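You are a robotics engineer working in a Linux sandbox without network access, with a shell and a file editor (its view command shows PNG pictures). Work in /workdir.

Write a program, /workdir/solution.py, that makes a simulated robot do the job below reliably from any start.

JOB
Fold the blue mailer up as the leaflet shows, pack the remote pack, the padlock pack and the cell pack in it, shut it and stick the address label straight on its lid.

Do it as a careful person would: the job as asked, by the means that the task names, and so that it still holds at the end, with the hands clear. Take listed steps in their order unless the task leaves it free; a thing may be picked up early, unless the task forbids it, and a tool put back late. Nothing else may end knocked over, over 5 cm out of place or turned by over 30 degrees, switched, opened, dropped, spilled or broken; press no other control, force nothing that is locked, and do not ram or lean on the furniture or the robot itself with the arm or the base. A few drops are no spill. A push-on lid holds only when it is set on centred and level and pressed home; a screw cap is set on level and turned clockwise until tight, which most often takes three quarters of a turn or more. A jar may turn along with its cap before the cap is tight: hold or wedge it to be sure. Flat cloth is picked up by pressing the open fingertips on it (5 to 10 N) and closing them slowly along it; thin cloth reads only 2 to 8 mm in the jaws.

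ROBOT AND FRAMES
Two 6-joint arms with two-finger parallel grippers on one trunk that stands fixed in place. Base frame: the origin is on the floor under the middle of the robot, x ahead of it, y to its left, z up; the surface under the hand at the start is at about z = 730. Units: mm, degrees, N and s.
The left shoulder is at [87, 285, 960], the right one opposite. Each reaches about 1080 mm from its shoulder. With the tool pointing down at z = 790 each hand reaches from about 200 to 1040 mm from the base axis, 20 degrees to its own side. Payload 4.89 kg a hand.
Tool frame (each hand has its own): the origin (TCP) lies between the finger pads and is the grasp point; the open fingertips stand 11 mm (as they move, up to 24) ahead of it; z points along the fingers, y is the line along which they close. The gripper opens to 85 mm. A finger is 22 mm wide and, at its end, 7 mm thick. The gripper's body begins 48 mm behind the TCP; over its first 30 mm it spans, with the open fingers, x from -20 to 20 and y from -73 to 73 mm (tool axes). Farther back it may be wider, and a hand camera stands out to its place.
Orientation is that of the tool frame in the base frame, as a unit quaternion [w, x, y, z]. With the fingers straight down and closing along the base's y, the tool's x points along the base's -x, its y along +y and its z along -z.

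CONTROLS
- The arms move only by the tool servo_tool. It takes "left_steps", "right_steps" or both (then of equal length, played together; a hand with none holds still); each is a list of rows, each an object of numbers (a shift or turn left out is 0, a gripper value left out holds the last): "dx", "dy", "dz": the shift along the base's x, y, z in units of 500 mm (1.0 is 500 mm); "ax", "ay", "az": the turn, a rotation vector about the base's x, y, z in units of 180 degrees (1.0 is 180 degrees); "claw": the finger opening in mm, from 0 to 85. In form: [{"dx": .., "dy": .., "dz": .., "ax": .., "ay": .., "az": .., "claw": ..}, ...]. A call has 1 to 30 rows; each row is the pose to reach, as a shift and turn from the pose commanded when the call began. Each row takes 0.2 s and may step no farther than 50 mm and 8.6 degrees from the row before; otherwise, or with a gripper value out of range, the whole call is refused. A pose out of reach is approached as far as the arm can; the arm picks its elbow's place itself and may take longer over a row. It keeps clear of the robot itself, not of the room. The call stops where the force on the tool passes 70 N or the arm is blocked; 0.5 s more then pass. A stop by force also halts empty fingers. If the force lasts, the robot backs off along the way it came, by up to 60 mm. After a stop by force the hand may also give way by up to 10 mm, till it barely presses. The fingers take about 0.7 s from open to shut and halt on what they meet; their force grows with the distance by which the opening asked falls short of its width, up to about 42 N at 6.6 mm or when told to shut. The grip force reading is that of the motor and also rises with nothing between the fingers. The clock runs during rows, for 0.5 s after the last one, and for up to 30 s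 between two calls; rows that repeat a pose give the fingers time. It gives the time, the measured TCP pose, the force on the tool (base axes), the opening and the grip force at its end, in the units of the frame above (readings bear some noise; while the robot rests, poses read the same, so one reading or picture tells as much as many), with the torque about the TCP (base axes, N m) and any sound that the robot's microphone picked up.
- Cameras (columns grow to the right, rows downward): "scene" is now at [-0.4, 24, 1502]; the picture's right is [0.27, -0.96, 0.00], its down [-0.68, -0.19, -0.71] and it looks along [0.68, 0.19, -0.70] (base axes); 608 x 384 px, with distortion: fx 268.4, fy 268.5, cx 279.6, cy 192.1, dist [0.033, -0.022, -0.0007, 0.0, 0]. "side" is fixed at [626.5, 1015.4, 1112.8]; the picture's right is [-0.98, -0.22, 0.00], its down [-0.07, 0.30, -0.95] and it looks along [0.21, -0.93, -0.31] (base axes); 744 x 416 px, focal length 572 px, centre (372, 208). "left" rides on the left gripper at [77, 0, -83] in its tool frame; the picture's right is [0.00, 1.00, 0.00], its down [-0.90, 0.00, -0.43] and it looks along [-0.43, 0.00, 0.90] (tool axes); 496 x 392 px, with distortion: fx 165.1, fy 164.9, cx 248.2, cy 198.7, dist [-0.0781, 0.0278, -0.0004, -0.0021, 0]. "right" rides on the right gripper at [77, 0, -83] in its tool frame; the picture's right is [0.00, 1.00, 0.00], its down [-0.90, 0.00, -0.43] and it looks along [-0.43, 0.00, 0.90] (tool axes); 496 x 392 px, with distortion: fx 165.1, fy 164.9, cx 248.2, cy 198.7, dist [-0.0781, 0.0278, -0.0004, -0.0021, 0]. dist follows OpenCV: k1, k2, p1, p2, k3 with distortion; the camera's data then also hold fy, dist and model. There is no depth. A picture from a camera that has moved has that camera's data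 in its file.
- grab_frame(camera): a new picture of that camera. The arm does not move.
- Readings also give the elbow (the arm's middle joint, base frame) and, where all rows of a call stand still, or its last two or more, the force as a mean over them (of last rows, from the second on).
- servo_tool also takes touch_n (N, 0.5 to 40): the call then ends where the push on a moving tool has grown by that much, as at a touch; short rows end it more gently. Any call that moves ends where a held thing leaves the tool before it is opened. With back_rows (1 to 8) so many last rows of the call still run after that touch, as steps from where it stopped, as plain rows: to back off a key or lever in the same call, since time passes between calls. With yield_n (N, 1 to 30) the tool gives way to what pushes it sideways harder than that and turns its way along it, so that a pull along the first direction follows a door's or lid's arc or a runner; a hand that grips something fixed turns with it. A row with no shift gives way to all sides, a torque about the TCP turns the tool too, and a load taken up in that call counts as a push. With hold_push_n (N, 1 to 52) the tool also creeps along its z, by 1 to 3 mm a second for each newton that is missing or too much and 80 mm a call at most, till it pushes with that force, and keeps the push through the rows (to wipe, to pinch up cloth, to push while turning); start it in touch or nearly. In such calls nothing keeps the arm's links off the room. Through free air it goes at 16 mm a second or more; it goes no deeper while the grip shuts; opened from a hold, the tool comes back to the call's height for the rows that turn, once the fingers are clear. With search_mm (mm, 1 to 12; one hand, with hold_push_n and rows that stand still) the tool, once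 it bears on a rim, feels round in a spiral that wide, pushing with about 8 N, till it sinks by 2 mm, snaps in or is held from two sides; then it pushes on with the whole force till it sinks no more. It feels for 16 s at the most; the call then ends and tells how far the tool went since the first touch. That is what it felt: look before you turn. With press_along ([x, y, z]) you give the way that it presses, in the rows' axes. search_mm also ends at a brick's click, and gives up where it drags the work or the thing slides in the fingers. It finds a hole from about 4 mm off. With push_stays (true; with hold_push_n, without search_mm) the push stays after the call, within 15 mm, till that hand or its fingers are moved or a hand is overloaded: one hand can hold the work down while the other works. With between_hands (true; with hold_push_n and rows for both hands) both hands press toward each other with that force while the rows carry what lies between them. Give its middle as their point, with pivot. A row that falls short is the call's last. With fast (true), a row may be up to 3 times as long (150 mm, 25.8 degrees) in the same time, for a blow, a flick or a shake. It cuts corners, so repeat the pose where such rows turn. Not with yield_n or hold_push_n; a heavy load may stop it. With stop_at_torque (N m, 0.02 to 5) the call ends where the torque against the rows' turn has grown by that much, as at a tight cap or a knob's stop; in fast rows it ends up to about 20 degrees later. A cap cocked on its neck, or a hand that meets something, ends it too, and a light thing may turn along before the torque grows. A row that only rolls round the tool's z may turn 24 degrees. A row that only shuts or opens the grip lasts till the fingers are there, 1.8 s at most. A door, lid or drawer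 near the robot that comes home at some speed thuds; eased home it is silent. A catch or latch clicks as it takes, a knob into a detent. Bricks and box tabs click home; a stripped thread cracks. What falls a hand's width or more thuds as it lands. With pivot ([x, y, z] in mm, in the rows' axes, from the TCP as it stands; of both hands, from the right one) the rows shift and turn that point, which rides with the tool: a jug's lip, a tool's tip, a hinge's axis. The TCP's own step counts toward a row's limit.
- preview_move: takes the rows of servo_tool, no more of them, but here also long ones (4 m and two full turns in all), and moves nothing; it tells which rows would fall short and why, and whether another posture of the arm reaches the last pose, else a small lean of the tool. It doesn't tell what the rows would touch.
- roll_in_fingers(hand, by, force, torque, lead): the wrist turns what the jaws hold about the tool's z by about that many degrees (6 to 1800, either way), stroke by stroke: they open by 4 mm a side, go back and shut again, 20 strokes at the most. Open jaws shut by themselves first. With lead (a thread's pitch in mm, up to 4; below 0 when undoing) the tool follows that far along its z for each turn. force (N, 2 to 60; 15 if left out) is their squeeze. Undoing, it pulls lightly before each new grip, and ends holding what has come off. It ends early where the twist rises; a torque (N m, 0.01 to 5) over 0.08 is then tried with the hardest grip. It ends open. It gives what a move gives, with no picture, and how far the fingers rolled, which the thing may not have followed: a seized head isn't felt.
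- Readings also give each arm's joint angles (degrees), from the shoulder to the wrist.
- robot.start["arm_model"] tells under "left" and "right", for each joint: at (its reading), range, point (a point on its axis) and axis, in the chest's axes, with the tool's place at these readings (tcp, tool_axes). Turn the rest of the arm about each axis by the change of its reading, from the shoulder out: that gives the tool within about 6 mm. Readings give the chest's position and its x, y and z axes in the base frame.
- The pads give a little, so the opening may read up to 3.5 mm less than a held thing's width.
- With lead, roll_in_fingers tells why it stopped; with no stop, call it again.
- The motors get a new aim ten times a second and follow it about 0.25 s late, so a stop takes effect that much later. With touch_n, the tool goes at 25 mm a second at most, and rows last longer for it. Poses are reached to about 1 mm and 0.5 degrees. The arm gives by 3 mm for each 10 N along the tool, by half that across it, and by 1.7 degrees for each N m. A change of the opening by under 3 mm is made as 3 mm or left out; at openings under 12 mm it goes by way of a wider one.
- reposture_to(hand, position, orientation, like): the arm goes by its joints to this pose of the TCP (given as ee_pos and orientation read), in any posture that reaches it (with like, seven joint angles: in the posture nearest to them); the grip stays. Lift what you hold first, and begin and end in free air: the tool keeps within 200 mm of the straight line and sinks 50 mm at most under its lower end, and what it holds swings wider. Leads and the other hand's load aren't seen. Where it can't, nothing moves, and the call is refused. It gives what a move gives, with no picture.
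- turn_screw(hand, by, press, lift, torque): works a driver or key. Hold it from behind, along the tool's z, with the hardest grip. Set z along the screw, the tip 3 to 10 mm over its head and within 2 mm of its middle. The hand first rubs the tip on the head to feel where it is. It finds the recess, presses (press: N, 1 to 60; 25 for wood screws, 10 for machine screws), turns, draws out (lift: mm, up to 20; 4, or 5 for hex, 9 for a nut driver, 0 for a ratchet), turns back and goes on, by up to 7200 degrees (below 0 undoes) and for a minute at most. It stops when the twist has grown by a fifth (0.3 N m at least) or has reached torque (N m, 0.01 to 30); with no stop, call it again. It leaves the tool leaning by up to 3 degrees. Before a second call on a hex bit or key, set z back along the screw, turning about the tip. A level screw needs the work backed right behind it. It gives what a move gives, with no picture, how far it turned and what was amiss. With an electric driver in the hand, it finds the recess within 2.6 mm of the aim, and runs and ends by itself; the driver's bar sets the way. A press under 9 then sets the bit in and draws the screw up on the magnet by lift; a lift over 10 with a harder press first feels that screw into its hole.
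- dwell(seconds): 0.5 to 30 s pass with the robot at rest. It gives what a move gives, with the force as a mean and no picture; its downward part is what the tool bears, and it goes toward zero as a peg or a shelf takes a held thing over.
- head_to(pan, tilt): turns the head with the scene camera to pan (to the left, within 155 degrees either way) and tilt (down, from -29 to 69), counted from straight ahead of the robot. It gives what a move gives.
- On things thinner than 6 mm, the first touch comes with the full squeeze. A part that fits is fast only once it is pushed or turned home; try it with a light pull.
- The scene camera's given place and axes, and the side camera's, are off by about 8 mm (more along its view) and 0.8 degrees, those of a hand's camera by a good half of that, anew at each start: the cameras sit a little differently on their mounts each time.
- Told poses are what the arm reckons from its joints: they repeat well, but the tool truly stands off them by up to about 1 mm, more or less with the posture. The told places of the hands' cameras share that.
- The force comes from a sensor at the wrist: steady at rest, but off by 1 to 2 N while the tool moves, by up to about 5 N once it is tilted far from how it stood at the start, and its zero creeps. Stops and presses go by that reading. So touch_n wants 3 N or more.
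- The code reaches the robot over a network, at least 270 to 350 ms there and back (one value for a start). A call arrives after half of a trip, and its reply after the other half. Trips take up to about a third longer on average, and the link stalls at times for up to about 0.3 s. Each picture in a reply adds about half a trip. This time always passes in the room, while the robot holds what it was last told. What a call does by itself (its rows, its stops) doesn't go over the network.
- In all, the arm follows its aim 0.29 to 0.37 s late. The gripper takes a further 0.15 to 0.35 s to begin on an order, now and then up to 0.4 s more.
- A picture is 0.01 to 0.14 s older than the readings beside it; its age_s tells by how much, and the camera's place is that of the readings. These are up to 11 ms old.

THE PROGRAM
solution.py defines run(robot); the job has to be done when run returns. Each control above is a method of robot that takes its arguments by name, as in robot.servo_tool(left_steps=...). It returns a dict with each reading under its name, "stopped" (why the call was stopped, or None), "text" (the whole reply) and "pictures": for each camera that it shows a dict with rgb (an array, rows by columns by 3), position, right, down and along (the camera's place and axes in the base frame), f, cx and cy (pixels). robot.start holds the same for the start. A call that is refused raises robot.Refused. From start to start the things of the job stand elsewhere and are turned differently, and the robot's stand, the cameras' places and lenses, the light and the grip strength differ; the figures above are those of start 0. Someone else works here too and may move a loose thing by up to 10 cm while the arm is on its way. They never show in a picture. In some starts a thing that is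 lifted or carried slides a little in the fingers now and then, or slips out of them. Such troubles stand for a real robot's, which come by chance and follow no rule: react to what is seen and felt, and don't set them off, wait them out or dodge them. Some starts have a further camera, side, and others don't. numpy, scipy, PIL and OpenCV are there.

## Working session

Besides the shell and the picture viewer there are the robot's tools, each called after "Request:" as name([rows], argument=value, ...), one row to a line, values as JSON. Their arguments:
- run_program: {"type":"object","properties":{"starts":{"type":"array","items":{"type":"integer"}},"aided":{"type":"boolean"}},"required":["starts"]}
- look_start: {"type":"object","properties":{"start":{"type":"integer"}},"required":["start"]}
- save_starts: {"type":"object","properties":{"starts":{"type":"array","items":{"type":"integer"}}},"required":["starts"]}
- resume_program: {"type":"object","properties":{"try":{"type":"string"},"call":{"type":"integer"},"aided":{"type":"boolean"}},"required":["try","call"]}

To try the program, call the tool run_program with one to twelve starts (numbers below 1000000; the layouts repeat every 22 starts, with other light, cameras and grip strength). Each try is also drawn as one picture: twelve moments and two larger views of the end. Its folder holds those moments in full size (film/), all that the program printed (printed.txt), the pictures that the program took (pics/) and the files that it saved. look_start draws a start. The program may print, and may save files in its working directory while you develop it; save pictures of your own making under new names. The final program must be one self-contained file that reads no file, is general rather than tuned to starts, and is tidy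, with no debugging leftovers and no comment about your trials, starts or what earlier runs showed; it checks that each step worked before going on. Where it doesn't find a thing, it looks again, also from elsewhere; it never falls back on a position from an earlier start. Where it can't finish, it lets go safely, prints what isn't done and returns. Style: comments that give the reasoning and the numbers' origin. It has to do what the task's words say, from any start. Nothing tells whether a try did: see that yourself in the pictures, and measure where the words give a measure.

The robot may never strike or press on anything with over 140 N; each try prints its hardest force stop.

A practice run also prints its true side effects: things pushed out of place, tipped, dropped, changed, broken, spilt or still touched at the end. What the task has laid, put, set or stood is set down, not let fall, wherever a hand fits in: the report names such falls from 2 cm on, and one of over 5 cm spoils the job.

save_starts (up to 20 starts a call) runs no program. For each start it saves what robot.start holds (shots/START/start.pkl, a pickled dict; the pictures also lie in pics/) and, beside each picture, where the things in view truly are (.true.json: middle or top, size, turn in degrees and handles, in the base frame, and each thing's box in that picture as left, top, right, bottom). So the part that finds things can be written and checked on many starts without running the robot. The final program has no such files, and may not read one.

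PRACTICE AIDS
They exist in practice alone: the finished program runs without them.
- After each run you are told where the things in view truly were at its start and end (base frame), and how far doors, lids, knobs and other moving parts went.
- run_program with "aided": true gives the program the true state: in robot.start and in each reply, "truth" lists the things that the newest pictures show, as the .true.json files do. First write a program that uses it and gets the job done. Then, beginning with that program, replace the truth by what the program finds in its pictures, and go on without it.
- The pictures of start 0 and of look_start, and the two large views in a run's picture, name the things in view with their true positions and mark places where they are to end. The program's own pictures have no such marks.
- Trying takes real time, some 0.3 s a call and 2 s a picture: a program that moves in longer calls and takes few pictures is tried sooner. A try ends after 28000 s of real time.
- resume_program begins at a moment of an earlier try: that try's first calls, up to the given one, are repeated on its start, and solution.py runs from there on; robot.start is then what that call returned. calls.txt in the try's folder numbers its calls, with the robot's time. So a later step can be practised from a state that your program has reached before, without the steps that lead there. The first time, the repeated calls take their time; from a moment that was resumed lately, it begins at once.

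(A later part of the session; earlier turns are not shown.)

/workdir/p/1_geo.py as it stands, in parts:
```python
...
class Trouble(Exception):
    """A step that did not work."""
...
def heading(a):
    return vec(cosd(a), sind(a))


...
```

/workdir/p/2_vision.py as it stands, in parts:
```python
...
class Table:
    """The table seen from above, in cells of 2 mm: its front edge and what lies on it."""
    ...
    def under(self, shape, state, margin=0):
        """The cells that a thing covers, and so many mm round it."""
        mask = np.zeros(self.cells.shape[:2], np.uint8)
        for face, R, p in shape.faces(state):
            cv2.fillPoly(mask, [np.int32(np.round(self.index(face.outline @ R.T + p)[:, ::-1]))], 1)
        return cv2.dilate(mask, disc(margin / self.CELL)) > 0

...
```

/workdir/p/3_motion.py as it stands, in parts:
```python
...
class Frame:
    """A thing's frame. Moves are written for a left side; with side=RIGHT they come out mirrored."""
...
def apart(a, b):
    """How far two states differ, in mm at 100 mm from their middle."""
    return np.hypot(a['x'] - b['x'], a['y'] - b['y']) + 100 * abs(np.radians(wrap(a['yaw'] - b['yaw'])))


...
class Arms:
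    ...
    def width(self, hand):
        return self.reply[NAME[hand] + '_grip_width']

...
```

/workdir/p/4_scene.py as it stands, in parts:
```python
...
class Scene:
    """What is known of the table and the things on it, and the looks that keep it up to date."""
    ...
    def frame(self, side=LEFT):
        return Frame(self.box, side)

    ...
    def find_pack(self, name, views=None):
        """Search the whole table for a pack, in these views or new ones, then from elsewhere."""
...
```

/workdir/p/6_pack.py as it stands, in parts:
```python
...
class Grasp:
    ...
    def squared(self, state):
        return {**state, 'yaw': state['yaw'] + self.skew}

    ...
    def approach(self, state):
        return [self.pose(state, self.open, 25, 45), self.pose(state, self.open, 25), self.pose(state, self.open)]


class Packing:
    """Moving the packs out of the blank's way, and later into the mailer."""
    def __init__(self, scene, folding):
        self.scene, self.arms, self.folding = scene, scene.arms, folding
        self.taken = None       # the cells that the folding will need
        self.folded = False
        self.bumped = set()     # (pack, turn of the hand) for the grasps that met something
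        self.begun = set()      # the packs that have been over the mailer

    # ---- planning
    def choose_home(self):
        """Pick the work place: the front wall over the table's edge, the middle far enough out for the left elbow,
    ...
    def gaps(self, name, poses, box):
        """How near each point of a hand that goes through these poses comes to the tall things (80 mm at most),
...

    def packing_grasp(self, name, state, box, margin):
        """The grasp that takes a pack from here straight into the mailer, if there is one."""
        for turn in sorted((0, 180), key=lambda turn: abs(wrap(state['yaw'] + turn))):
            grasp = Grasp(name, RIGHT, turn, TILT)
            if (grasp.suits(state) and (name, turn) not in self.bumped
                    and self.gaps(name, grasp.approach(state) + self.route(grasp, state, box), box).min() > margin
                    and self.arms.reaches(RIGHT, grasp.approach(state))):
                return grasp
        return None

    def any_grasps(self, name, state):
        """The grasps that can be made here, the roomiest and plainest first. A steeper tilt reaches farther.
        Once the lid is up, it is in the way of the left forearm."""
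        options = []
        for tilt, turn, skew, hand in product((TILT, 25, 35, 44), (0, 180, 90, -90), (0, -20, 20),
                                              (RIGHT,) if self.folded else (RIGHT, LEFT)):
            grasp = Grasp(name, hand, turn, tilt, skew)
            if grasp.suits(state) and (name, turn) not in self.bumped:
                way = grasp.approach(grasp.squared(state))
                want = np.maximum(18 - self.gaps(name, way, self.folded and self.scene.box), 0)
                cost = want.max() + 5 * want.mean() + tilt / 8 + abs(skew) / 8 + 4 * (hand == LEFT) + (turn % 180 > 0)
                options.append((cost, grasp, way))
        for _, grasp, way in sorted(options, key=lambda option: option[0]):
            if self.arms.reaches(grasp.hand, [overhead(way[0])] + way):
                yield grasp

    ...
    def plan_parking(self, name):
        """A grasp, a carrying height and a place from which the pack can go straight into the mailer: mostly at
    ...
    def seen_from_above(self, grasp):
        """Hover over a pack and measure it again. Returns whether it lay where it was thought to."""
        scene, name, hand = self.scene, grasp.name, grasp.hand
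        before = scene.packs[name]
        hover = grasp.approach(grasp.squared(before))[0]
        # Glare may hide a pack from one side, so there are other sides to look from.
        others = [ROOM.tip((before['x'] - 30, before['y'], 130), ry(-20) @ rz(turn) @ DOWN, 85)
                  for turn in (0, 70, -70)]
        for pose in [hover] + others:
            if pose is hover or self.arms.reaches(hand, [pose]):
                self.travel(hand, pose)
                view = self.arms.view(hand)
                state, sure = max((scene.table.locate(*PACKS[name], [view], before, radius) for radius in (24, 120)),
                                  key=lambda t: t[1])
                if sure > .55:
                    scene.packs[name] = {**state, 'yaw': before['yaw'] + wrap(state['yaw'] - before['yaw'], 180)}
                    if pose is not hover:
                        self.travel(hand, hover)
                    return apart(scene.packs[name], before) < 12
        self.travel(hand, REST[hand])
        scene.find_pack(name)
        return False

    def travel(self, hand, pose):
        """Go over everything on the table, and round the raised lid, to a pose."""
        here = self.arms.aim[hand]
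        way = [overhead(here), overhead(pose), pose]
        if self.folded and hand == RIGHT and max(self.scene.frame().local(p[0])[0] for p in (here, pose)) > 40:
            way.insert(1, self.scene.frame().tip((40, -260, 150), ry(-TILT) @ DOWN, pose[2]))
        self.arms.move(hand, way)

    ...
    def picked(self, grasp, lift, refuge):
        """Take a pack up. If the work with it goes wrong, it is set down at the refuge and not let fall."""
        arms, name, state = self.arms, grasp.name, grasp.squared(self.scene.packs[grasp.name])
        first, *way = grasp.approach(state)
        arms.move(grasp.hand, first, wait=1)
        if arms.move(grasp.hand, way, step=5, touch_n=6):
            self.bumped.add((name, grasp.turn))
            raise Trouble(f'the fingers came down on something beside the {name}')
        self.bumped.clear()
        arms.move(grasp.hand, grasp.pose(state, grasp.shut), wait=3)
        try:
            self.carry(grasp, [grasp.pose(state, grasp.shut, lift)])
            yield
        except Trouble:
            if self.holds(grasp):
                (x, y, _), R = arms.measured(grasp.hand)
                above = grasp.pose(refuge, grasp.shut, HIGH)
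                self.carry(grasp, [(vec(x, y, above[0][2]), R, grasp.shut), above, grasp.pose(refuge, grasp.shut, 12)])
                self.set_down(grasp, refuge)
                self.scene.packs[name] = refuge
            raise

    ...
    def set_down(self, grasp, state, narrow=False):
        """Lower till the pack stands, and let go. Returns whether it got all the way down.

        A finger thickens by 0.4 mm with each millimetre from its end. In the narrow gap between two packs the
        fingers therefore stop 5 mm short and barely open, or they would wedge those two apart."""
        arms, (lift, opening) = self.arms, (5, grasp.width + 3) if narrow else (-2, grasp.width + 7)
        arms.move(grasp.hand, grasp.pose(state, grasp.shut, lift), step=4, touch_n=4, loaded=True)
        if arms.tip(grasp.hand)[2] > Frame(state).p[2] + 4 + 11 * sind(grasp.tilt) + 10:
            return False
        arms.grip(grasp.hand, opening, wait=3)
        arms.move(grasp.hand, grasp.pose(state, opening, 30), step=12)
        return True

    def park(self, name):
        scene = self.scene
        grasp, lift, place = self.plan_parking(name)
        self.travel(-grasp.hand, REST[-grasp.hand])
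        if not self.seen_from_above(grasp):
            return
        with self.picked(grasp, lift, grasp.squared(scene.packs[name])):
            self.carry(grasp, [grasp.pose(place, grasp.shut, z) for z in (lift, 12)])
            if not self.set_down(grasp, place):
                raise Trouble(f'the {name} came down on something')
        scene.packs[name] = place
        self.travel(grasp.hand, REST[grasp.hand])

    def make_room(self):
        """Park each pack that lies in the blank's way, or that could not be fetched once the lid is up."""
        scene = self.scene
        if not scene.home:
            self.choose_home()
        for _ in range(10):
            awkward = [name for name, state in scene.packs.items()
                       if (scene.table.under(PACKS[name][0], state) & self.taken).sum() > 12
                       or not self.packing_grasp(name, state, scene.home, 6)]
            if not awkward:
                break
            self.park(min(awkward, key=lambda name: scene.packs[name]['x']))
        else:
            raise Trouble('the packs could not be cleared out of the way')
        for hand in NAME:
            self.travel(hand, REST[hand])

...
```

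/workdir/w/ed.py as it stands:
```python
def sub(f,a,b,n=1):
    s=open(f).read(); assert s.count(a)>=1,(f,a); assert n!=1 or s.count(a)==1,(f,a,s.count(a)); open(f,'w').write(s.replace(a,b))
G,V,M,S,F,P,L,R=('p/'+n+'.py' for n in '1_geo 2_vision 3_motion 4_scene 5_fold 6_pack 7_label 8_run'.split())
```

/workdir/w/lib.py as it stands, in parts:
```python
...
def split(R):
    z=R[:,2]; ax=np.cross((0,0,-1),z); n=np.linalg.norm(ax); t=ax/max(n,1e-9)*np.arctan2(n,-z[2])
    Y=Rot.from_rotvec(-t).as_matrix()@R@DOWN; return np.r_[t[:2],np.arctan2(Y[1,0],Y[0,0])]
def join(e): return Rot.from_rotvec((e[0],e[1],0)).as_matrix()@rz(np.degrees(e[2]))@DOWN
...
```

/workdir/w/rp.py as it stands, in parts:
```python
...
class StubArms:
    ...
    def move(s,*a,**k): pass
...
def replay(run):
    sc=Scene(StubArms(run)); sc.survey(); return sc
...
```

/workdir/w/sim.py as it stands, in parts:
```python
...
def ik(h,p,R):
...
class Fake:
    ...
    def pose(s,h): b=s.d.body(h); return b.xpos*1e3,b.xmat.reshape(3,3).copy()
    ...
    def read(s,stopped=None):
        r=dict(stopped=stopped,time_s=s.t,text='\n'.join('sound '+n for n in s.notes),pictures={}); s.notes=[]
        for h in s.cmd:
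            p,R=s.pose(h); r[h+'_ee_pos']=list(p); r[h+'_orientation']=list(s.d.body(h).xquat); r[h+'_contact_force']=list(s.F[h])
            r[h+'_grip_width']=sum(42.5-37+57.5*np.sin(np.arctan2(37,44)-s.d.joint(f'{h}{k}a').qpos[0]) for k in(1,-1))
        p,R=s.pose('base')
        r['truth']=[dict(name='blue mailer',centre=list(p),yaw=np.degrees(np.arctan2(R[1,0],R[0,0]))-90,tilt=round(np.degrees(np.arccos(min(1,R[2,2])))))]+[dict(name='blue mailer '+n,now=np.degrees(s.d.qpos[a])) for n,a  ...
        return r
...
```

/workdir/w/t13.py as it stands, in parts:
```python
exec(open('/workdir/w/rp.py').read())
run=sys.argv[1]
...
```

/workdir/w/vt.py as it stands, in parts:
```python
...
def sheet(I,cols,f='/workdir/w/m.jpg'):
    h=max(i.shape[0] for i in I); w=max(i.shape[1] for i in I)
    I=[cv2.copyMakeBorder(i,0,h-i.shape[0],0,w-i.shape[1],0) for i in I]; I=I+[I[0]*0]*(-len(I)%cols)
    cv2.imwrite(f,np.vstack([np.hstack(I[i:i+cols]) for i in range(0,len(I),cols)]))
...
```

```bash
cd /workdir; cat > /tmp/e.py <<'E'
exec(open('w/ed.py').read())
sub(P,"""        self.begun = set()      # the packs that have been over the mailer
""","""        self.parked = {}        # for each pack that was moved aside: by which hand, and where to
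        self.begun = set()      # the packs that have been over the mailer
""")
sub(P,"""    def packing_grasp(self, name, state, box, margin):""","""    def parked_by(self, name):
        \"\"\"The hand that set a pack where it now lies, if any.\"\"\"
        hand, place = self.parked.get(name, (None, None))
        return hand if hand and apart(place, self.scene.packs[name]) < 12 else None

    def packing_grasp(self, name, state, box, margin):""")
sub(P,"""        Once the lid is up, it is in the way of the left forearm.\"\"\"
        options = []
        for tilt, turn, skew, hand in product((TILT, 25, 35, 44), (0, 180, 90, -90), (0, -20, 20),
                                              (RIGHT,) if self.folded else (RIGHT, LEFT)):
""","""        The left hand helps once, and only till the lid is up, which is then in the way of its forearm.\"\"\"
        options, hands = [], (RIGHT,) if self.folded or self.parked_by(name) else (RIGHT, LEFT)
        for tilt, turn, skew, hand in product((TILT, 25, 35, 44), (0, 180, 90, -90), (0, -20, 20), hands):
""")
sub(P,"""                    if pose is not hover:
                        self.travel(hand, hover)
                    return apart(scene.packs[name], before) < 12
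        self.travel(hand, REST[hand])
        scene.find_pack(name)
        return False
""","""                    if apart(scene.packs[name], before) < 12:
                        if pose is not hover:
                            self.travel(hand, hover)
                        return True
                    break
        else:
            self.travel(hand, REST[hand])
            scene.find_pack(name)
        self.bumped.clear()     # what the fingers met before tells nothing about the new place
        return False
""")
sub(P,"""        arms.move(grasp.hand, grasp.pose(state, grasp.shut), wait=3)
        try:
""","""        arms.move(grasp.hand, grasp.pose(state, grasp.shut), wait=3)
        if arms.width(grasp.hand) > grasp.span + 3:     # that is 7 degrees askew, or has something else with it
            raise Trouble(f'the {name} does not sit square in the jaws')
        try:
""")
sub(P,"""        fingers therefore stop 5 mm short and barely open, or they would wedge those two apart.\"\"\"
        arms, (lift, opening) = self.arms, (5, grasp.width + 3) if narrow else (-2, grasp.width + 7)
""","""        fingers therefore stop 5 mm short and barely open, or they would wedge those two apart. A skewed grasp may
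        have caught the pack corner to corner, so the fingers open from where they really are.\"\"\"
        arms, (lift, play) = self.arms, (5, 3) if narrow else (-2, 7)
        opening = min(max(grasp.width, arms.width(grasp.hand)) + play, 85)
""")
sub(P,"""        scene.packs[name] = place
        self.travel(grasp.hand, REST[grasp.hand])

    def make_room(self):
        \"\"\"Park each pack that lies in the blank's way, or that could not be fetched once the lid is up.\"\"\"
""","""        scene.packs[name], self.parked[name] = place, (grasp.hand, place)
        self.travel(grasp.hand, REST[grasp.hand])

    def is_awkward(self, name):
        \"\"\"Whether a pack lies in the blank's way (by more than a 7 mm corner), or could not be fetched once the lid
        is up. Where the right hand has parked it, it is neither.\"\"\"
        scene, state = self.scene, self.scene.packs[name]
        return self.parked_by(name) != RIGHT and ((scene.table.under(PACKS[name][0], state) & self.taken).sum() > 12
                                                  or not self.packing_grasp(name, state, scene.home, 6))

    def make_room(self):
""")
sub(P,"""            awkward = [name for name, state in scene.packs.items()
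                       if (scene.table.under(PACKS[name][0], state) & self.taken).sum() > 12
                       or not self.packing_grasp(name, state, scene.home, 6)]
""","""            awkward = list(filter(self.is_awkward, PACKS))
""")
E
python /tmp/e.py; w/build; sed -n 1,21p w/sim.py; nproc; ls -d runs/0{46,47,54,60}* | wc -l
```

```text
"""My own stand-in for planning: mailer + two floating grippers, arms only by IK."""
import mujoco, numpy as np, cv2
from scipy.spatial.transform import Rotation as Rot
A=lambda *x: np.array(x,float)
def ik(h,p,R):
    s=1 if h=='left' else -1; z=R[:,2]; W3=np.array(p)-242*z; c=A(60,420*s,960); d=W3-c; r=np.hypot(*d[:2])
    psi=np.arctan2(d[1],d[0])+s*np.arcsin(134/r); f=A(np.cos(psi),np.sin(psi),0); n=A(-f[1],f[0],0)
    a6=np.cross(z,n); sn=np.linalg.norm(a6); a6/=sn; W2=W3-100*a6; e=W2-c; x,y=e@f,e[2]; D=np.hypot(x,y)
    slack=817.3-D; D=min(D,817.2); t=np.arctan2(y,x)+np.arccos((425**2+D*D-392.3**2)/(2*425*D))
    E=c+425*(f*np.cos(t)+A(0,0,np.sin(t))); m=-s*n; W1=W2-127*m
    q7=np.degrees(np.arctan2(np.cross(a6,-R[:,0])@z,a6@-R[:,0]))
    q4=180-np.degrees(np.arccos((425**2+392.3**2-D*D)/(2*425*392.3))); q5=90-np.degrees(t)+q4+np.degrees(np.arctan2(a6[2],a6@f))
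    caps=dict(upper=(c+138*m,E+138*m,56),elbow=(E-45*m,E+190*m,58),fore=(E+7*m,W1,42),w1=(W1-45*m,W2,41),w2=(W2-50*a6,W3,40),w3=(W3-50*z,W3+100*z,40),grip=(W3+100*z,W3+150*z,40))
    cam=np.array(p)+R@A(80,0,-92); caps['cam']=(cam-R[:,1]*8,cam+R[:,1]*8,24)
    return slack,sn,q7,caps,q5
def segd(a,b,c,d):
    t=np.linspace(0,1,25)[:,None]; P=a+(b-a)*t; e=d-c; k=np.clip((P-c)@e/(e@e),0,1)[:,None]
    return np.linalg.norm(P-c-k*e,axis=1).min()
def armgap(cl,cr):
    return min((segd(a[0],a[1],b[0],b[1])-a[2]-b[2],i,j) for i,a in cl.items() for j,b in cr.items() if i not in('upper','elbow') or j not in('upper','elbow'))
PAN={}
2
48
```

```bash
cd /workdir; mkdir -p w/sv; cat > w/t14.py <<'E'
exec(open('/workdir/w/rp.py').read())
import os
runs=sorted(os.path.basename(r) for r in glob.glob('/workdir/runs/*') if r.split('/')[-1][:3] in sys.argv[2:])
for run in runs[int(sys.argv[1])::2]:
    f=f'/workdir/w/sv/{run}.pk'
    if os.path.exists(f): continue
    try: sc=replay(run)
    except Exception as e: print(run,repr(e)); continue
    t=sc.table; pickle.dump((sc.box,sc.packs,{**t.__dict__,'frame':dict(x=t.frame.p[0],y=t.frame.p[1],yaw=t.yaw)}),open(f,'wb'))
E
export OMP_NUM_THREADS=1 OPENBLAS_NUM_THREADS=1; (timeout 560 python w/t14.py 0 046 047 054 060 & timeout 560 python w/t14.py 1 046 047 054 060; wait); ls w/sv | wc -l
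```

```text
48
```

```bash
cd /workdir; cat > w/t15.py <<'E'
# Monte Carlo of the planner on recorded surveys
import sys,os; sys.path.insert(0,'/workdir/w')
from sim import ik
exec(open('/workdir/w/vt.py').read())
class FA:
    def reaches(s,h,poses): return all(ik(NAME[h],p,R)[0]>5 for p,R,_ in poses)
def load(f):
    box,packs,t=pickle.load(open(f,'rb')); sc=Scene(FA()); tb=Table.__new__(Table); tb.__dict__.update(t); tb.frame=Frame(t['frame']); sc.table,sc.box,sc.packs=tb,box,packs; return sc
def shove(sc,nm,rng):
    tb=sc.table
    for _ in range(200):
        d=rng.uniform(30,100)*heading(rng.uniform(0,360)); s=sc.packs[nm]; s={**s,'x':s['x']+d[0],'y':s['y']+d[1]}
        m=tb.under(PACKS[nm][0],s,4)
        if s['x']>tb.edge+35 and m.sum()>400 and not (m&(tb.low|tb.under(MAILER,sc.box)|np.any([tb.under(PACKS[o][0],t) for o,t in sc.packs.items() if o!=nm],axis=0)))[4:].any(): sc.packs[nm]=s; return
def trial(f,seed):
    rng=np.random.default_rng(seed); sc=load(f); o=[]
    for nm,s in sc.packs.items(): sc.packs[nm]={**s,'x':s['x']+rng.normal(0,1.5),'y':s['y']+rng.normal(0,1.5),'yaw':s['yaw']+rng.normal(0,1.5)}
    pk=Packing(sc,None); pk.travel=lambda *h:0; pk.choose_home(); pk.worst=99
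    nm=list(PACKS)[seed%4] if seed%4<3 else None
    if nm: shove(sc,nm,rng)
    def park(nm):
        g,lift,place=pk.plan_parking(nm); gap=pk.gaps(nm,g.approach(g.squared(sc.packs[nm])),pk.folded and sc.box).min(); pk.worst=min(pk.worst,gap)
        sc.packs[nm]=place; pk.parked[nm]=(g.hand,place); o.append(f"{nm[:3]} {NAME[g.hand][0]} {g.turn}/{g.tilt}/{g.skew} g{gap:.0f} {place['x']-sc.table.edge:.0f},{place['y']:.0f}")
    pk.park=park; bad=''
    try:
        pk.make_room(); pk.folded=True; sc.box={**sc.home,'x':sc.home['x']+rng.normal(0,4),'y':sc.home['y']+rng.normal(0,6),'yaw':sc.home['yaw']+rng.normal(0,2)}; o.append('//')
        for nm in PACKS:
            for _ in range(5):
                if pk.packing_grasp(nm,sc.packs[nm],sc.box,2): break
                park(nm)
            else: raise Trouble('put_in '+nm)
            del sc.packs[nm]
    except Trouble as e: bad='FAIL '+str(e)
    return sc,pk,o,bad
if __name__=='__main__':
  for f in sorted(glob.glob('/workdir/w/sv/*.pk'))[int(sys.argv[1])::2]:
    for seed in range(int(sys.argv[2]),int(sys.argv[3])):
        sc,pk,o,bad=trial(f,seed+4*int(f.split('start')[1][:-3]))
        print(os.path.basename(f)[:-3],seed,f'worst {pk.worst:.0f}',' | '.join(o),bad,flush=True)
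E
export OMP_NUM_THREADS=1 OPENBLAS_NUM_THREADS=1; time (timeout 570 python w/t15.py 0 0 4 > /tmp/mc0.txt & timeout 570 python w/t15.py 1 0 4 > /tmp/mc1.txt; wait); cat /tmp/mc?.txt | wc -l; grep -h FAIL /tmp/mc?.txt; cat /tmp/mc?.txt | awk '{print $4}' | sort -n | uniq -c | head -12
```

```text
192
046_start35 0 worst 57 cel r 0/12/0 g170 18,-70 | pad r 0/12/0 g57 20,-140 FAIL there is no way to move the remote pack aside
047_start104 2 worst 63 rem r 0/12/0 g63 28,-141 | pad r 0/12/0 g124 20,-207 FAIL there is no way to move the cell pack aside
046_start43 1 worst 50 cel r 0/12/0 g217 18,-139 | rem r 0/25/0 g50 28,-203 FAIL there is no way to move the padlock pack aside
047_start109 1 worst 46 cel r 0/12/0 g215 18,-138 | rem r 0/25/0 g46 28,-202 FAIL there is no way to move the padlock pack aside
060_start131 1 worst 49 cel r 0/12/0 g214 18,-138 | rem r 0/25/0 g49 28,-202 FAIL there is no way to move the padlock pack aside
     10 0
      1 6
      1 8
      1 10
      2 11
      2 15
      2 16
      7 17
     15 18
      8 19
      2 20
      8 21
real	2m2.484s
user	3m57.139s
sys	0m0.601s
```

```bash
cd /workdir; cat > w/t16.py <<'E'
import sys; A=sys.argv[1:]; __name__='x'
exec(open('/workdir/w/t15.py').read())
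I=[]
for a in A:
    r,seed=a.split(':'); f=f'/workdir/w/sv/{r}.pk'; sc,pk,o,bad=trial(f,int(seed)+4*int(r.split('start')[1])); tb=sc.table
    print(a,o,bad,{n:fs(s) for n,s in sc.packs.items()},{n:fs(s) for n,s in load(f).packs.items()})
    im=np.zeros(tb.low.shape+(3,),np.uint8); im[pk.taken]=(0,70,0); im[tb.low]=(90,90,90); im[tb.tall]=(200,200,200); im[tb.under(MAILER,sc.box)]=(255,100,0)
    for (n,s),c in zip(sc.packs.items(),((255,255,255),(0,220,255),(0,255,0))): im[tb.under(PACKS[n][0],s)]=c
    im=cv2.resize(im[::-1,::-1].copy(),None,fx=1.4,fy=1.4); cv2.putText(im,a,(5,20),0,.6,(0,0,255),2); I.append(im)
    if bad and 'move the' in bad:
        nm=bad.split('move the ')[1].split(' aside')[0]; G=list(pk.any_grasps(nm,sc.packs[nm])); print('  grasps',[(NAME[g.hand][0],g.turn,g.tilt,g.skew) for g in G][:12],len(G))
sheet(I,2)
E
python w/t16.py 046_start35:0 047_start104:2 046_start43:1 060_start131:1; grep -h "worst 0" /tmp/mc?.txt
```

```text
046_start35:0 ['cel r 0/12/0 g170 18,-70', 'pad r 0/12/0 g57 20,-140'] FAIL there is no way to move the remote pack aside {'remote pack': 'x=1052.3 y=-17.6 z=0.0 yaw=45.2', 'padlock pack': 'x=620.6 y=-140.3 yaw=0.0', 'cell pack': 'x=618.6 y=-70.3 yaw=0.0'} {'remote pack': 'x=975.9 y=-36.0 z=0.0 yaw=47.0', 'padlock pack': 'x=867.6 y=-6.1 z=0.0 yaw=-6.5', 'cell pack': 'x=696.0 y=-68.5 z=0.0 yaw=-68.3'}
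  grasps [] 0
047_start104:2 ['rem r 0/12/0 g63 28,-141', 'pad r 0/12/0 g124 20,-207'] FAIL there is no way to move the cell pack aside {'remote pack': 'x=677.0 y=-141.5 yaw=0.0', 'padlock pack': 'x=669.0 y=-207.5 yaw=0.0', 'cell pack': 'x=1069.0 y=68.7 z=0.0 yaw=61.5'} {'remote pack': 'x=728.6 y=34.5 z=0.0 yaw=59.3', 'padlock pack': 'x=819.9 y=8.3 z=0.0 yaw=-18.2', 'cell pack': 'x=988.4 y=85.5 z=0.0 yaw=63.6'}
  grasps [] 0
046_start43:1 ['cel r 0/12/0 g217 18,-139', 'rem r 0/25/0 g50 28,-203'] FAIL there is no way to move the padlock pack aside {'remote pack': 'x=677.4 y=-202.5 yaw=0.0', 'padlock pack': 'x=1113.4 y=33.4 z=0.0 yaw=-11.3', 'cell pack': 'x=667.4 y=-138.5 yaw=0.0'} {'remote pack': 'x=926.5 y=106.1 z=0.0 yaw=23.5', 'padlock pack': 'x=1029.8 y=77.9 z=0.0 yaw=-11.1', 'cell pack': 'x=707.7 y=93.2 z=0.0 yaw=43.0'}
  grasps [] 0
060_start131:1 ['cel r 0/12/0 g214 18,-138', 'rem r 0/25/0 g49 28,-202'] FAIL there is no way to move the padlock pack aside {'remote pack': 'x=678.2 y=-201.7 yaw=0.0', 'padlock pack': 'x=1110.3 y=81.9 z=0.0 yaw=-10.8', 'cell pack': 'x=668.2 y=-137.7 yaw=0.0'} {'remote pack': 'x=927.5 y=103.8 z=0.0 yaw=23.3', 'padlock pack': 'x=1031.2 y=75.1 z=0.0 yaw=-10.9', 'cell pack': 'x=708.1 y=92.1 z=0.0 yaw=43.0'}
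  grasps [] 0
046_start25 1 worst 0 rem r 0/12/0 g196 28,-142 | cel r 0/12/0 g56 18,-70 | pad r 0/25/0 g0 20,-208 | // 
054_start120 0 worst 0 rem r 0/12/0 g162 28,-142 | pad r -90/12/0 g30 20,-54 | cel l -90/44/0 g0 150,0 | cel r 0/12/0 g150 18,-208 | // 
054_start120 1 worst 0 rem r 0/12/0 g199 28,-142 | pad r -90/44/0 g48 20,-54 | cel l -90/44/0 g0 150,0 | cel r 0/12/0 g150 18,-208 | // 
054_start120 3 worst 0 rem r 0/12/0 g202 28,-142 | pad r -90/12/0 g30 20,-54 | cel l -90/44/0 g0 150,0 | cel r 0/12/0 g150 18,-208 | // 
047_start101 0 worst 0 cel r 0/12/0 g168 18,-66 | pad r 0/12/0 g56 20,-128 | rem r 0/44/-20 g0 28,-194 | // 
047_start101 1 worst 0 cel r 0/12/0 g173 18,-68 | pad r 0/12/0 g77 20,-130 | rem r 0/25/0 g0 28,-196 | // 
047_start101 2 worst 0 cel r 0/12/0 g217 18,-80 | pad r 0/12/0 g55 20,-142 | rem r 0/25/0 g0 28,-208 | // 
047_start101 3 worst 0 cel r 0/12/0 g168 18,-68 | pad r 0/12/0 g59 20,-130 | rem r 0/25/0 g0 28,-196 | // 
047_start107 2 worst 0 pad r 0/12/0 g103 20,-156 | rem r 0/12/0 g80 28,-222 | cel r 0/35/0 g0 18,-50 | // 
060_start123 0 worst 0 cel r 0/12/0 g165 18,-69 | pad r 0/12/0 g72 20,-131 | rem r 0/44/-20 g0 28,-197 | // 
```

View /workdir/w/m.jpg

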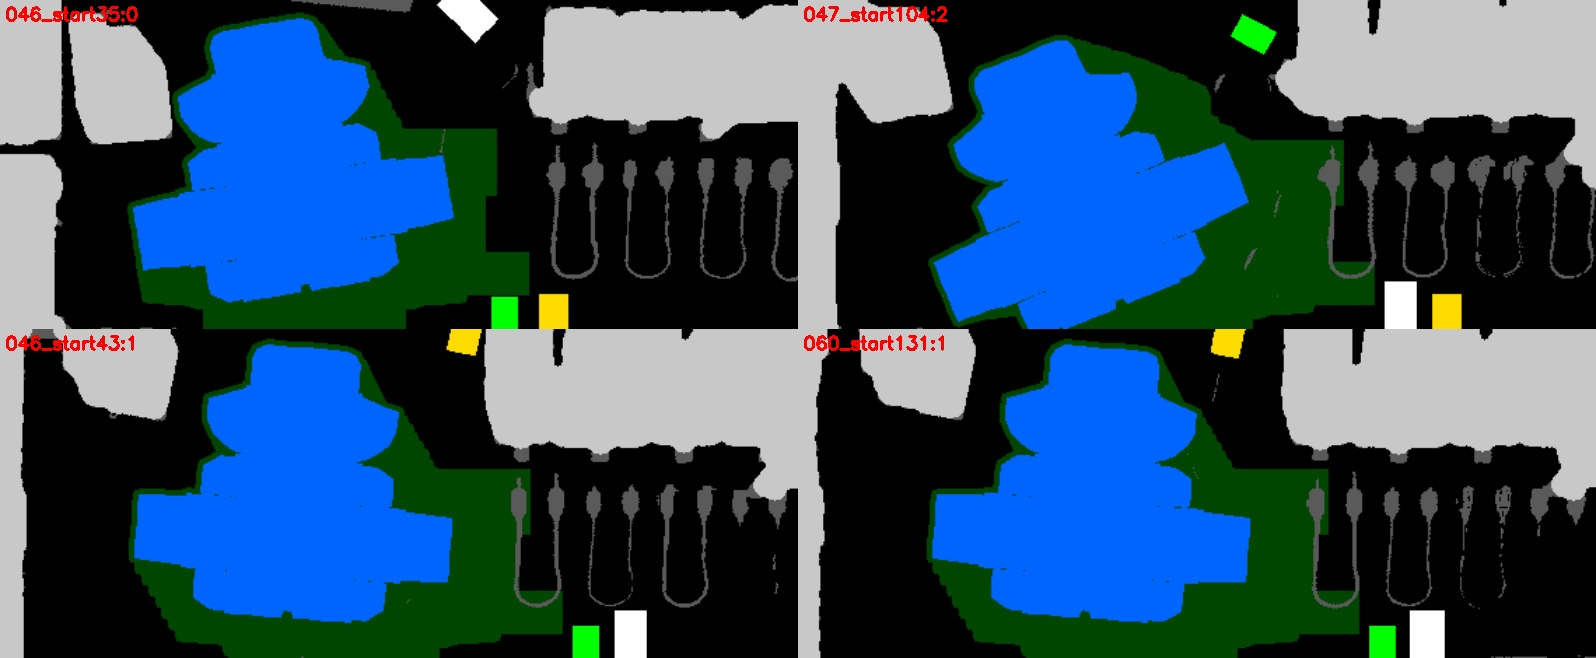

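```bash
cd /workdir; w/build dev "UPTO=1"
```

```text
(no output)
```

Request:
run_program(starts=[128,129], aided=true)

```text
start 128: the program ran to its end; ended at 150 s after 106 calls; force stops 0; side effects: none; picture: runs/062_start128/film.png
truly, at the start (base frame, mm): blue mailer middle [720.0, 237.0, 731.0], turned -75.0 degrees; remote pack middle [879.0, 20.0, 739.0], turned -121.0 degrees; blue mailer inside top [724.0, 238.0, 733.0], turned -75.0 degrees; padlock pack middle [779.0, -25.0, 738.0], turned -76.0 degrees; cell pack middle [967.0, 62.0, 738.0], turned 1.0 degrees; address label middle [878.0, 468.0, 806.0], turned -76.0 degrees; blue mailer left front ear middle [612.0, 324.0, 731.0], turned to -0.0 degrees (shut 90.0, open 0.0); blue mailer left wall top middle [678.0, 391.0, 731.0], turned to -0.0 degrees (shut 90.0, open 0.0); blue mailer left outer wall middle [688.0, 357.0, 731.0], turned to -0.0 degrees (shut 90.0, open 0.0); blue mailer front wall middle [641.0, 215.0, 731.0], turned to 0.0 degrees (shut 90.0, open 0.0); blue mailer left inner wall middle [669.0, 424.0, 731.0], turned to -0.0 degrees (shut 90.0, open 0.0); blue mailer left back ear middle [769.0, 367.0, 731.0], turned to 0.0 degrees (shut 90.0, open 0.0); blue mailer right front ear middle [672.0, 107.0, 731.0], turned to -0.0 degrees (shut 90.0, open 0.0); green lead middle [727.0, -120.0, 734.0]; blue mailer back wall middle [801.0, 259.0, 731.0], turned to -0.0 degrees (shut 90.0, open 0.0); black lead middle [727.0, -225.0, 734.0]
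truly, at the end (base frame, mm): blue mailer middle [720.0, 237.0, 731.0], turned -75.0 degrees; remote pack middle [627.0, -142.0, 739.0], turned -90.0 degrees; blue mailer inside top [724.0, 238.0, 733.0], turned -75.0 degrees; padlock pack middle [620.0, -53.0, 738.0], turned -90.0 degrees; cell pack middle [616.0, -207.0, 738.0], turned -90.0 degrees; address label middle [878.0, 468.0, 806.0], turned -76.0 degrees; blue mailer left inner wall middle [669.0, 424.0, 731.0], turned to -0.0 degrees (shut 90.0, open 0.0); blue mailer left wall top middle [678.0, 391.0, 731.0], turned to -0.0 degrees (shut 90.0, open 0.0); blue mailer left outer wall middle [688.0, 357.0, 731.0], turned to -0.0 degrees (shut 90.0, open 0.0); blue mailer left front ear middle [612.0, 324.0, 731.0], turned to -0.0 degrees (shut 90.0, open 0.0); white lead middle [726.0, -330.0, 734.0]; blue mailer left back ear middle [769.0, 367.0, 731.0], turned to 0.0 degrees (shut 90.0, open 0.0); white plug middle [817.0, -356.0, 737.0], turned -90.0 degrees; blue mailer left lid wing middle [851.0, 381.0, 731.0], turned to 0.0 degrees (shut 90.0, open 0.0); black lead middle [727.0, -225.0, 734.0]; blue mailer front wall middle [641.0, 215.0, 731.0], turned to 0.0 degrees (shut 90.0, open 0.0)
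truly, parts that move: blue mailer left front ear turns from 90 (shut) to 0 (open) degrees: -0 at the start, -0 to -0 on the way, -0 at the end; blue mailer left wall top turns from 90 (shut) to 0 (open) degrees: -0 at the start, -0 to -0 on the way, -0 at the end; blue mailer left outer wall turns from 90 (shut) to 0 (open) degrees: -0 at the start, -0 to -0 on the way, -0 at the end; blue mailer front wall turns from 90 (shut) to 0 (open) degrees: 0 at the start, 0 to 0 on the way, 0 at the end; blue mailer left inner wall turns from 90 (shut) to 0 (open) degrees: -0 at the start, -0 to -0 on the way, -0 at the end; blue mailer left back ear turns from 90 (shut) to 0 (open) degrees: 0 at the start, 0 to 0 on the way, 0 at the end; blue mailer right front ear turns from 90 (shut) to 0 (open) degrees: -0 at the start, -0 to -0 on the way, -0 at the end; blue mailer back wall turns from 90 (shut) to 0 (open) degrees: -0 at the start, -0 to -0 on the way, -0 at the end
The mailer is folded, packed, shut and labelled.

start 129: the program ran to its end; ended at 171 s after 124 calls; force stops 0; side effects: none; picture: runs/062_start129/film.png
truly, at the start (base frame, mm): blue mailer middle [736.0, 186.0, 731.0], turned -87.0 degrees; remote pack middle [688.0, -94.0, 739.0], turned 90.0 degrees; blue mailer inside top [740.0, 186.0, 733.0], turned -87.0 degrees; padlock pack middle [653.0, 20.0, 738.0], turned -80.0 degrees; cell pack middle [940.0, -58.0, 738.0], turned 112.0 degrees; address label middle [858.0, 438.0, 806.0], turned -74.0 degrees; blue mailer left front ear middle [649.0, 294.0, 731.0], turned to -0.0 degrees (shut 90.0, open 0.0); blue mailer left inner wall middle [727.0, 379.0, 731.0], turned to -0.0 degrees (shut 90.0, open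 0.0); blue mailer left wall top middle [728.0, 345.0, 731.0], turned to -0.0 degrees (shut 90.0, open 0.0); blue mailer left outer wall middle [730.0, 310.0, 731.0], turned to -0.0 degrees (shut 90.0, open 0.0); green lead middle [727.0, -170.0, 734.0]; blue mailer front wall middle [653.0, 182.0, 731.0], turned to 0.0 degrees (shut 90.0, open 0.0); black lead middle [726.0, -275.0, 734.0]; blue mailer left back ear middle [812.0, 302.0, 731.0], turned to 0.0 degrees (shut 90.0, open 0.0); green plug middle [828.0, -196.0, 737.0], turned -90.0 degrees; green plug middle [828.0, -144.0, 737.0], turned -90.0 degrees
truly, at the end (base frame, mm): blue mailer middle [736.0, 186.0, 732.0], turned -87.0 degrees; remote pack middle [627.0, -225.0, 739.0], turned 90.0 degrees; blue mailer inside top [740.0, 186.0, 733.0], turned -87.0 degrees; padlock pack middle [618.0, -158.0, 738.0], turned -90.0 degrees; cell pack middle [617.0, -51.0, 738.0], turned 90.0 degrees; address label middle [858.0, 438.0, 806.0], turned -74.0 degrees; blue mailer left inner wall middle [727.0, 379.0, 731.0], turned to 0.0 degrees (shut 90.0, open 0.0); white lead middle [726.0, -380.0, 734.0]; blue mailer left wall top middle [728.0, 345.0, 731.0], turned to 0.0 degrees (shut 90.0, open 0.0); blue mailer left front ear middle [649.0, 294.0, 732.0], turned to -0.0 degrees (shut 90.0, open 0.0); blue mailer left outer wall middle [730.0, 311.0, 731.0], turned to -0.0 degrees (shut 90.0, open 0.0); black lead middle [726.0, -275.0, 734.0]; white plug middle [817.0, -406.0, 737.0], turned -90.0 degrees; white plug middle [817.0, -354.0, 737.0], turned -90.0 degrees; blue mailer left back ear middle [812.0, 302.0, 732.0], turned to 0.0 degrees (shut 90.0, open 0.0); label feeder middle [916.0, 456.0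, 767.0], turned -74.0 degrees
truly, parts that move: blue mailer left front ear turns from 90 (shut) to 0 (open) degrees: -0 at the start, -0 to -0 on the way, -0 at the end; blue mailer left inner wall turns from 90 (shut) to 0 (open) degrees: -0 at the start, -0 to -0 on the way, 0 at the end; blue mailer left wall top turns from 90 (shut) to 0 (open) degrees: -0 at the start, -0 to -0 on the way, 0 at the end; blue mailer left outer wall turns from 90 (shut) to 0 (open) degrees: -0 at the start, -0 to -0 on the way, -0 at the end; blue mailer front wall turns from 90 (shut) to 0 (open) degrees: 0 at the start, 0 to 0 on the way, 0 at the end; blue mailer left back ear turns from 90 (shut) to 0 (open) degrees: 0 at the start, 0 to 0 on the way, 0 at the end; blue mailer back wall turns from 90 (shut) to 0 (open) degrees: -0 at the start, -0 to -0 on the way, -0 at the end; blue mailer right back ear turns from 90 (shut) to 0 (open) degrees: 0 at the start, 0 to 0 on the way, 0 at the end
The mailer is folded, packed, shut and labelled.
```

```bash
cd /workdir; w/build; cut -c1-150 runs/062_start129/log.txt | tail -45
```

```text
#56 travel6 R(-70,-275,75)w60
  see#57 rem 0.96 err(0.3,1.0,0.7)
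  see#57 rem 0.96 err(0.3,1.0,0.7)
#58 picked5 R(-71,-275,75)w60
#59 picked6 R(-62,-276,7)w60
#60 picked10 R(-62,-276,7)w46
#61 carry1 R(-62,-276,32)w46 rem(-62,-277,35,-3,0)
#62 carry1 R(-130,-404,18)w46 rem(-130,-404,21,-3,0)
#63 set_down8 R(-130,-403,6)w46 STOP:in row 4 : the force on the tool changed by as much as was asked rem(-130,-404,9,-3,0)
#64 set_down11 R(-130,-403,7)w53
#65 set_down12 R(-130,-403,37)w53
#66 travel6 R(-189,-627,260)w85
#85 travel6 R(-189,-627,260)w85
#86 travel6 L(187,-236,75)w68
  see#87 cel 1.00 err(0.5,-0.5,1.0)
  see#87 cel 1.00 err(0.4,-0.5,0.9)
#88 picked5 L(185,-236,75)w68
#89 picked6 L(192,-254,9)w68
#90 picked10 L(192,-255,9)w54
#91 carry1 L(192,-254,35)w54 cell(192,-253,35,19,0)
#92 carry1 L(80,-192,21)w54 cell(79,-191,21,-4,0)
#93 set_down8 L(80,-192,9)w54 cell(80,-191,8,-4,0)
#94 set_down11 L(79,-192,9)w61
#95 set_down12 L(80,-193,39)w61
#96 travel6 L(-100,300,260)w85
#107 travel6 L(-100,300,260)w85
#108 travel6 R(70,-192,75)w50
  see#109 cel 0.98 err(0.4,0.7,-0.3)
  see#109 cel 0.98 err(0.4,0.7,-0.3)
#110 picked5 R(71,-191,75)w50
#111 picked6 R(81,-191,7)w50
#112 picked10 R(81,-191,6)w36
#113 carry1 R(80,-191,32)w36 cell(79,-191,34,-3,0)
#114 carry1 R(-131,-229,19)w36 cell(-131,-230,20,-3,0)
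#115 set_down8 R(-130,-229,6)w36 STOP:in row 4 : the force on the tool changed by as much as was asked cell(-131,-230,8,-3,0)
#116 set_down11 R(-130,-229,7)w43
#117 set_down12 R(-131,-229,36)w43
#118 travel6 R(-190,-627,260)w85
#119 travel6 L(-100,300,260)w85
#120 travel6 R(-190,-627,260)w85
#121 let_go14 L(-100,300,260)w85
#122 let_go14 L(-99,301,260)w85
#123 let_go14 R(-189,-627,260)w85
#124 let_go14 R(-188,-626,259)w85
== end call 124 t=171
```

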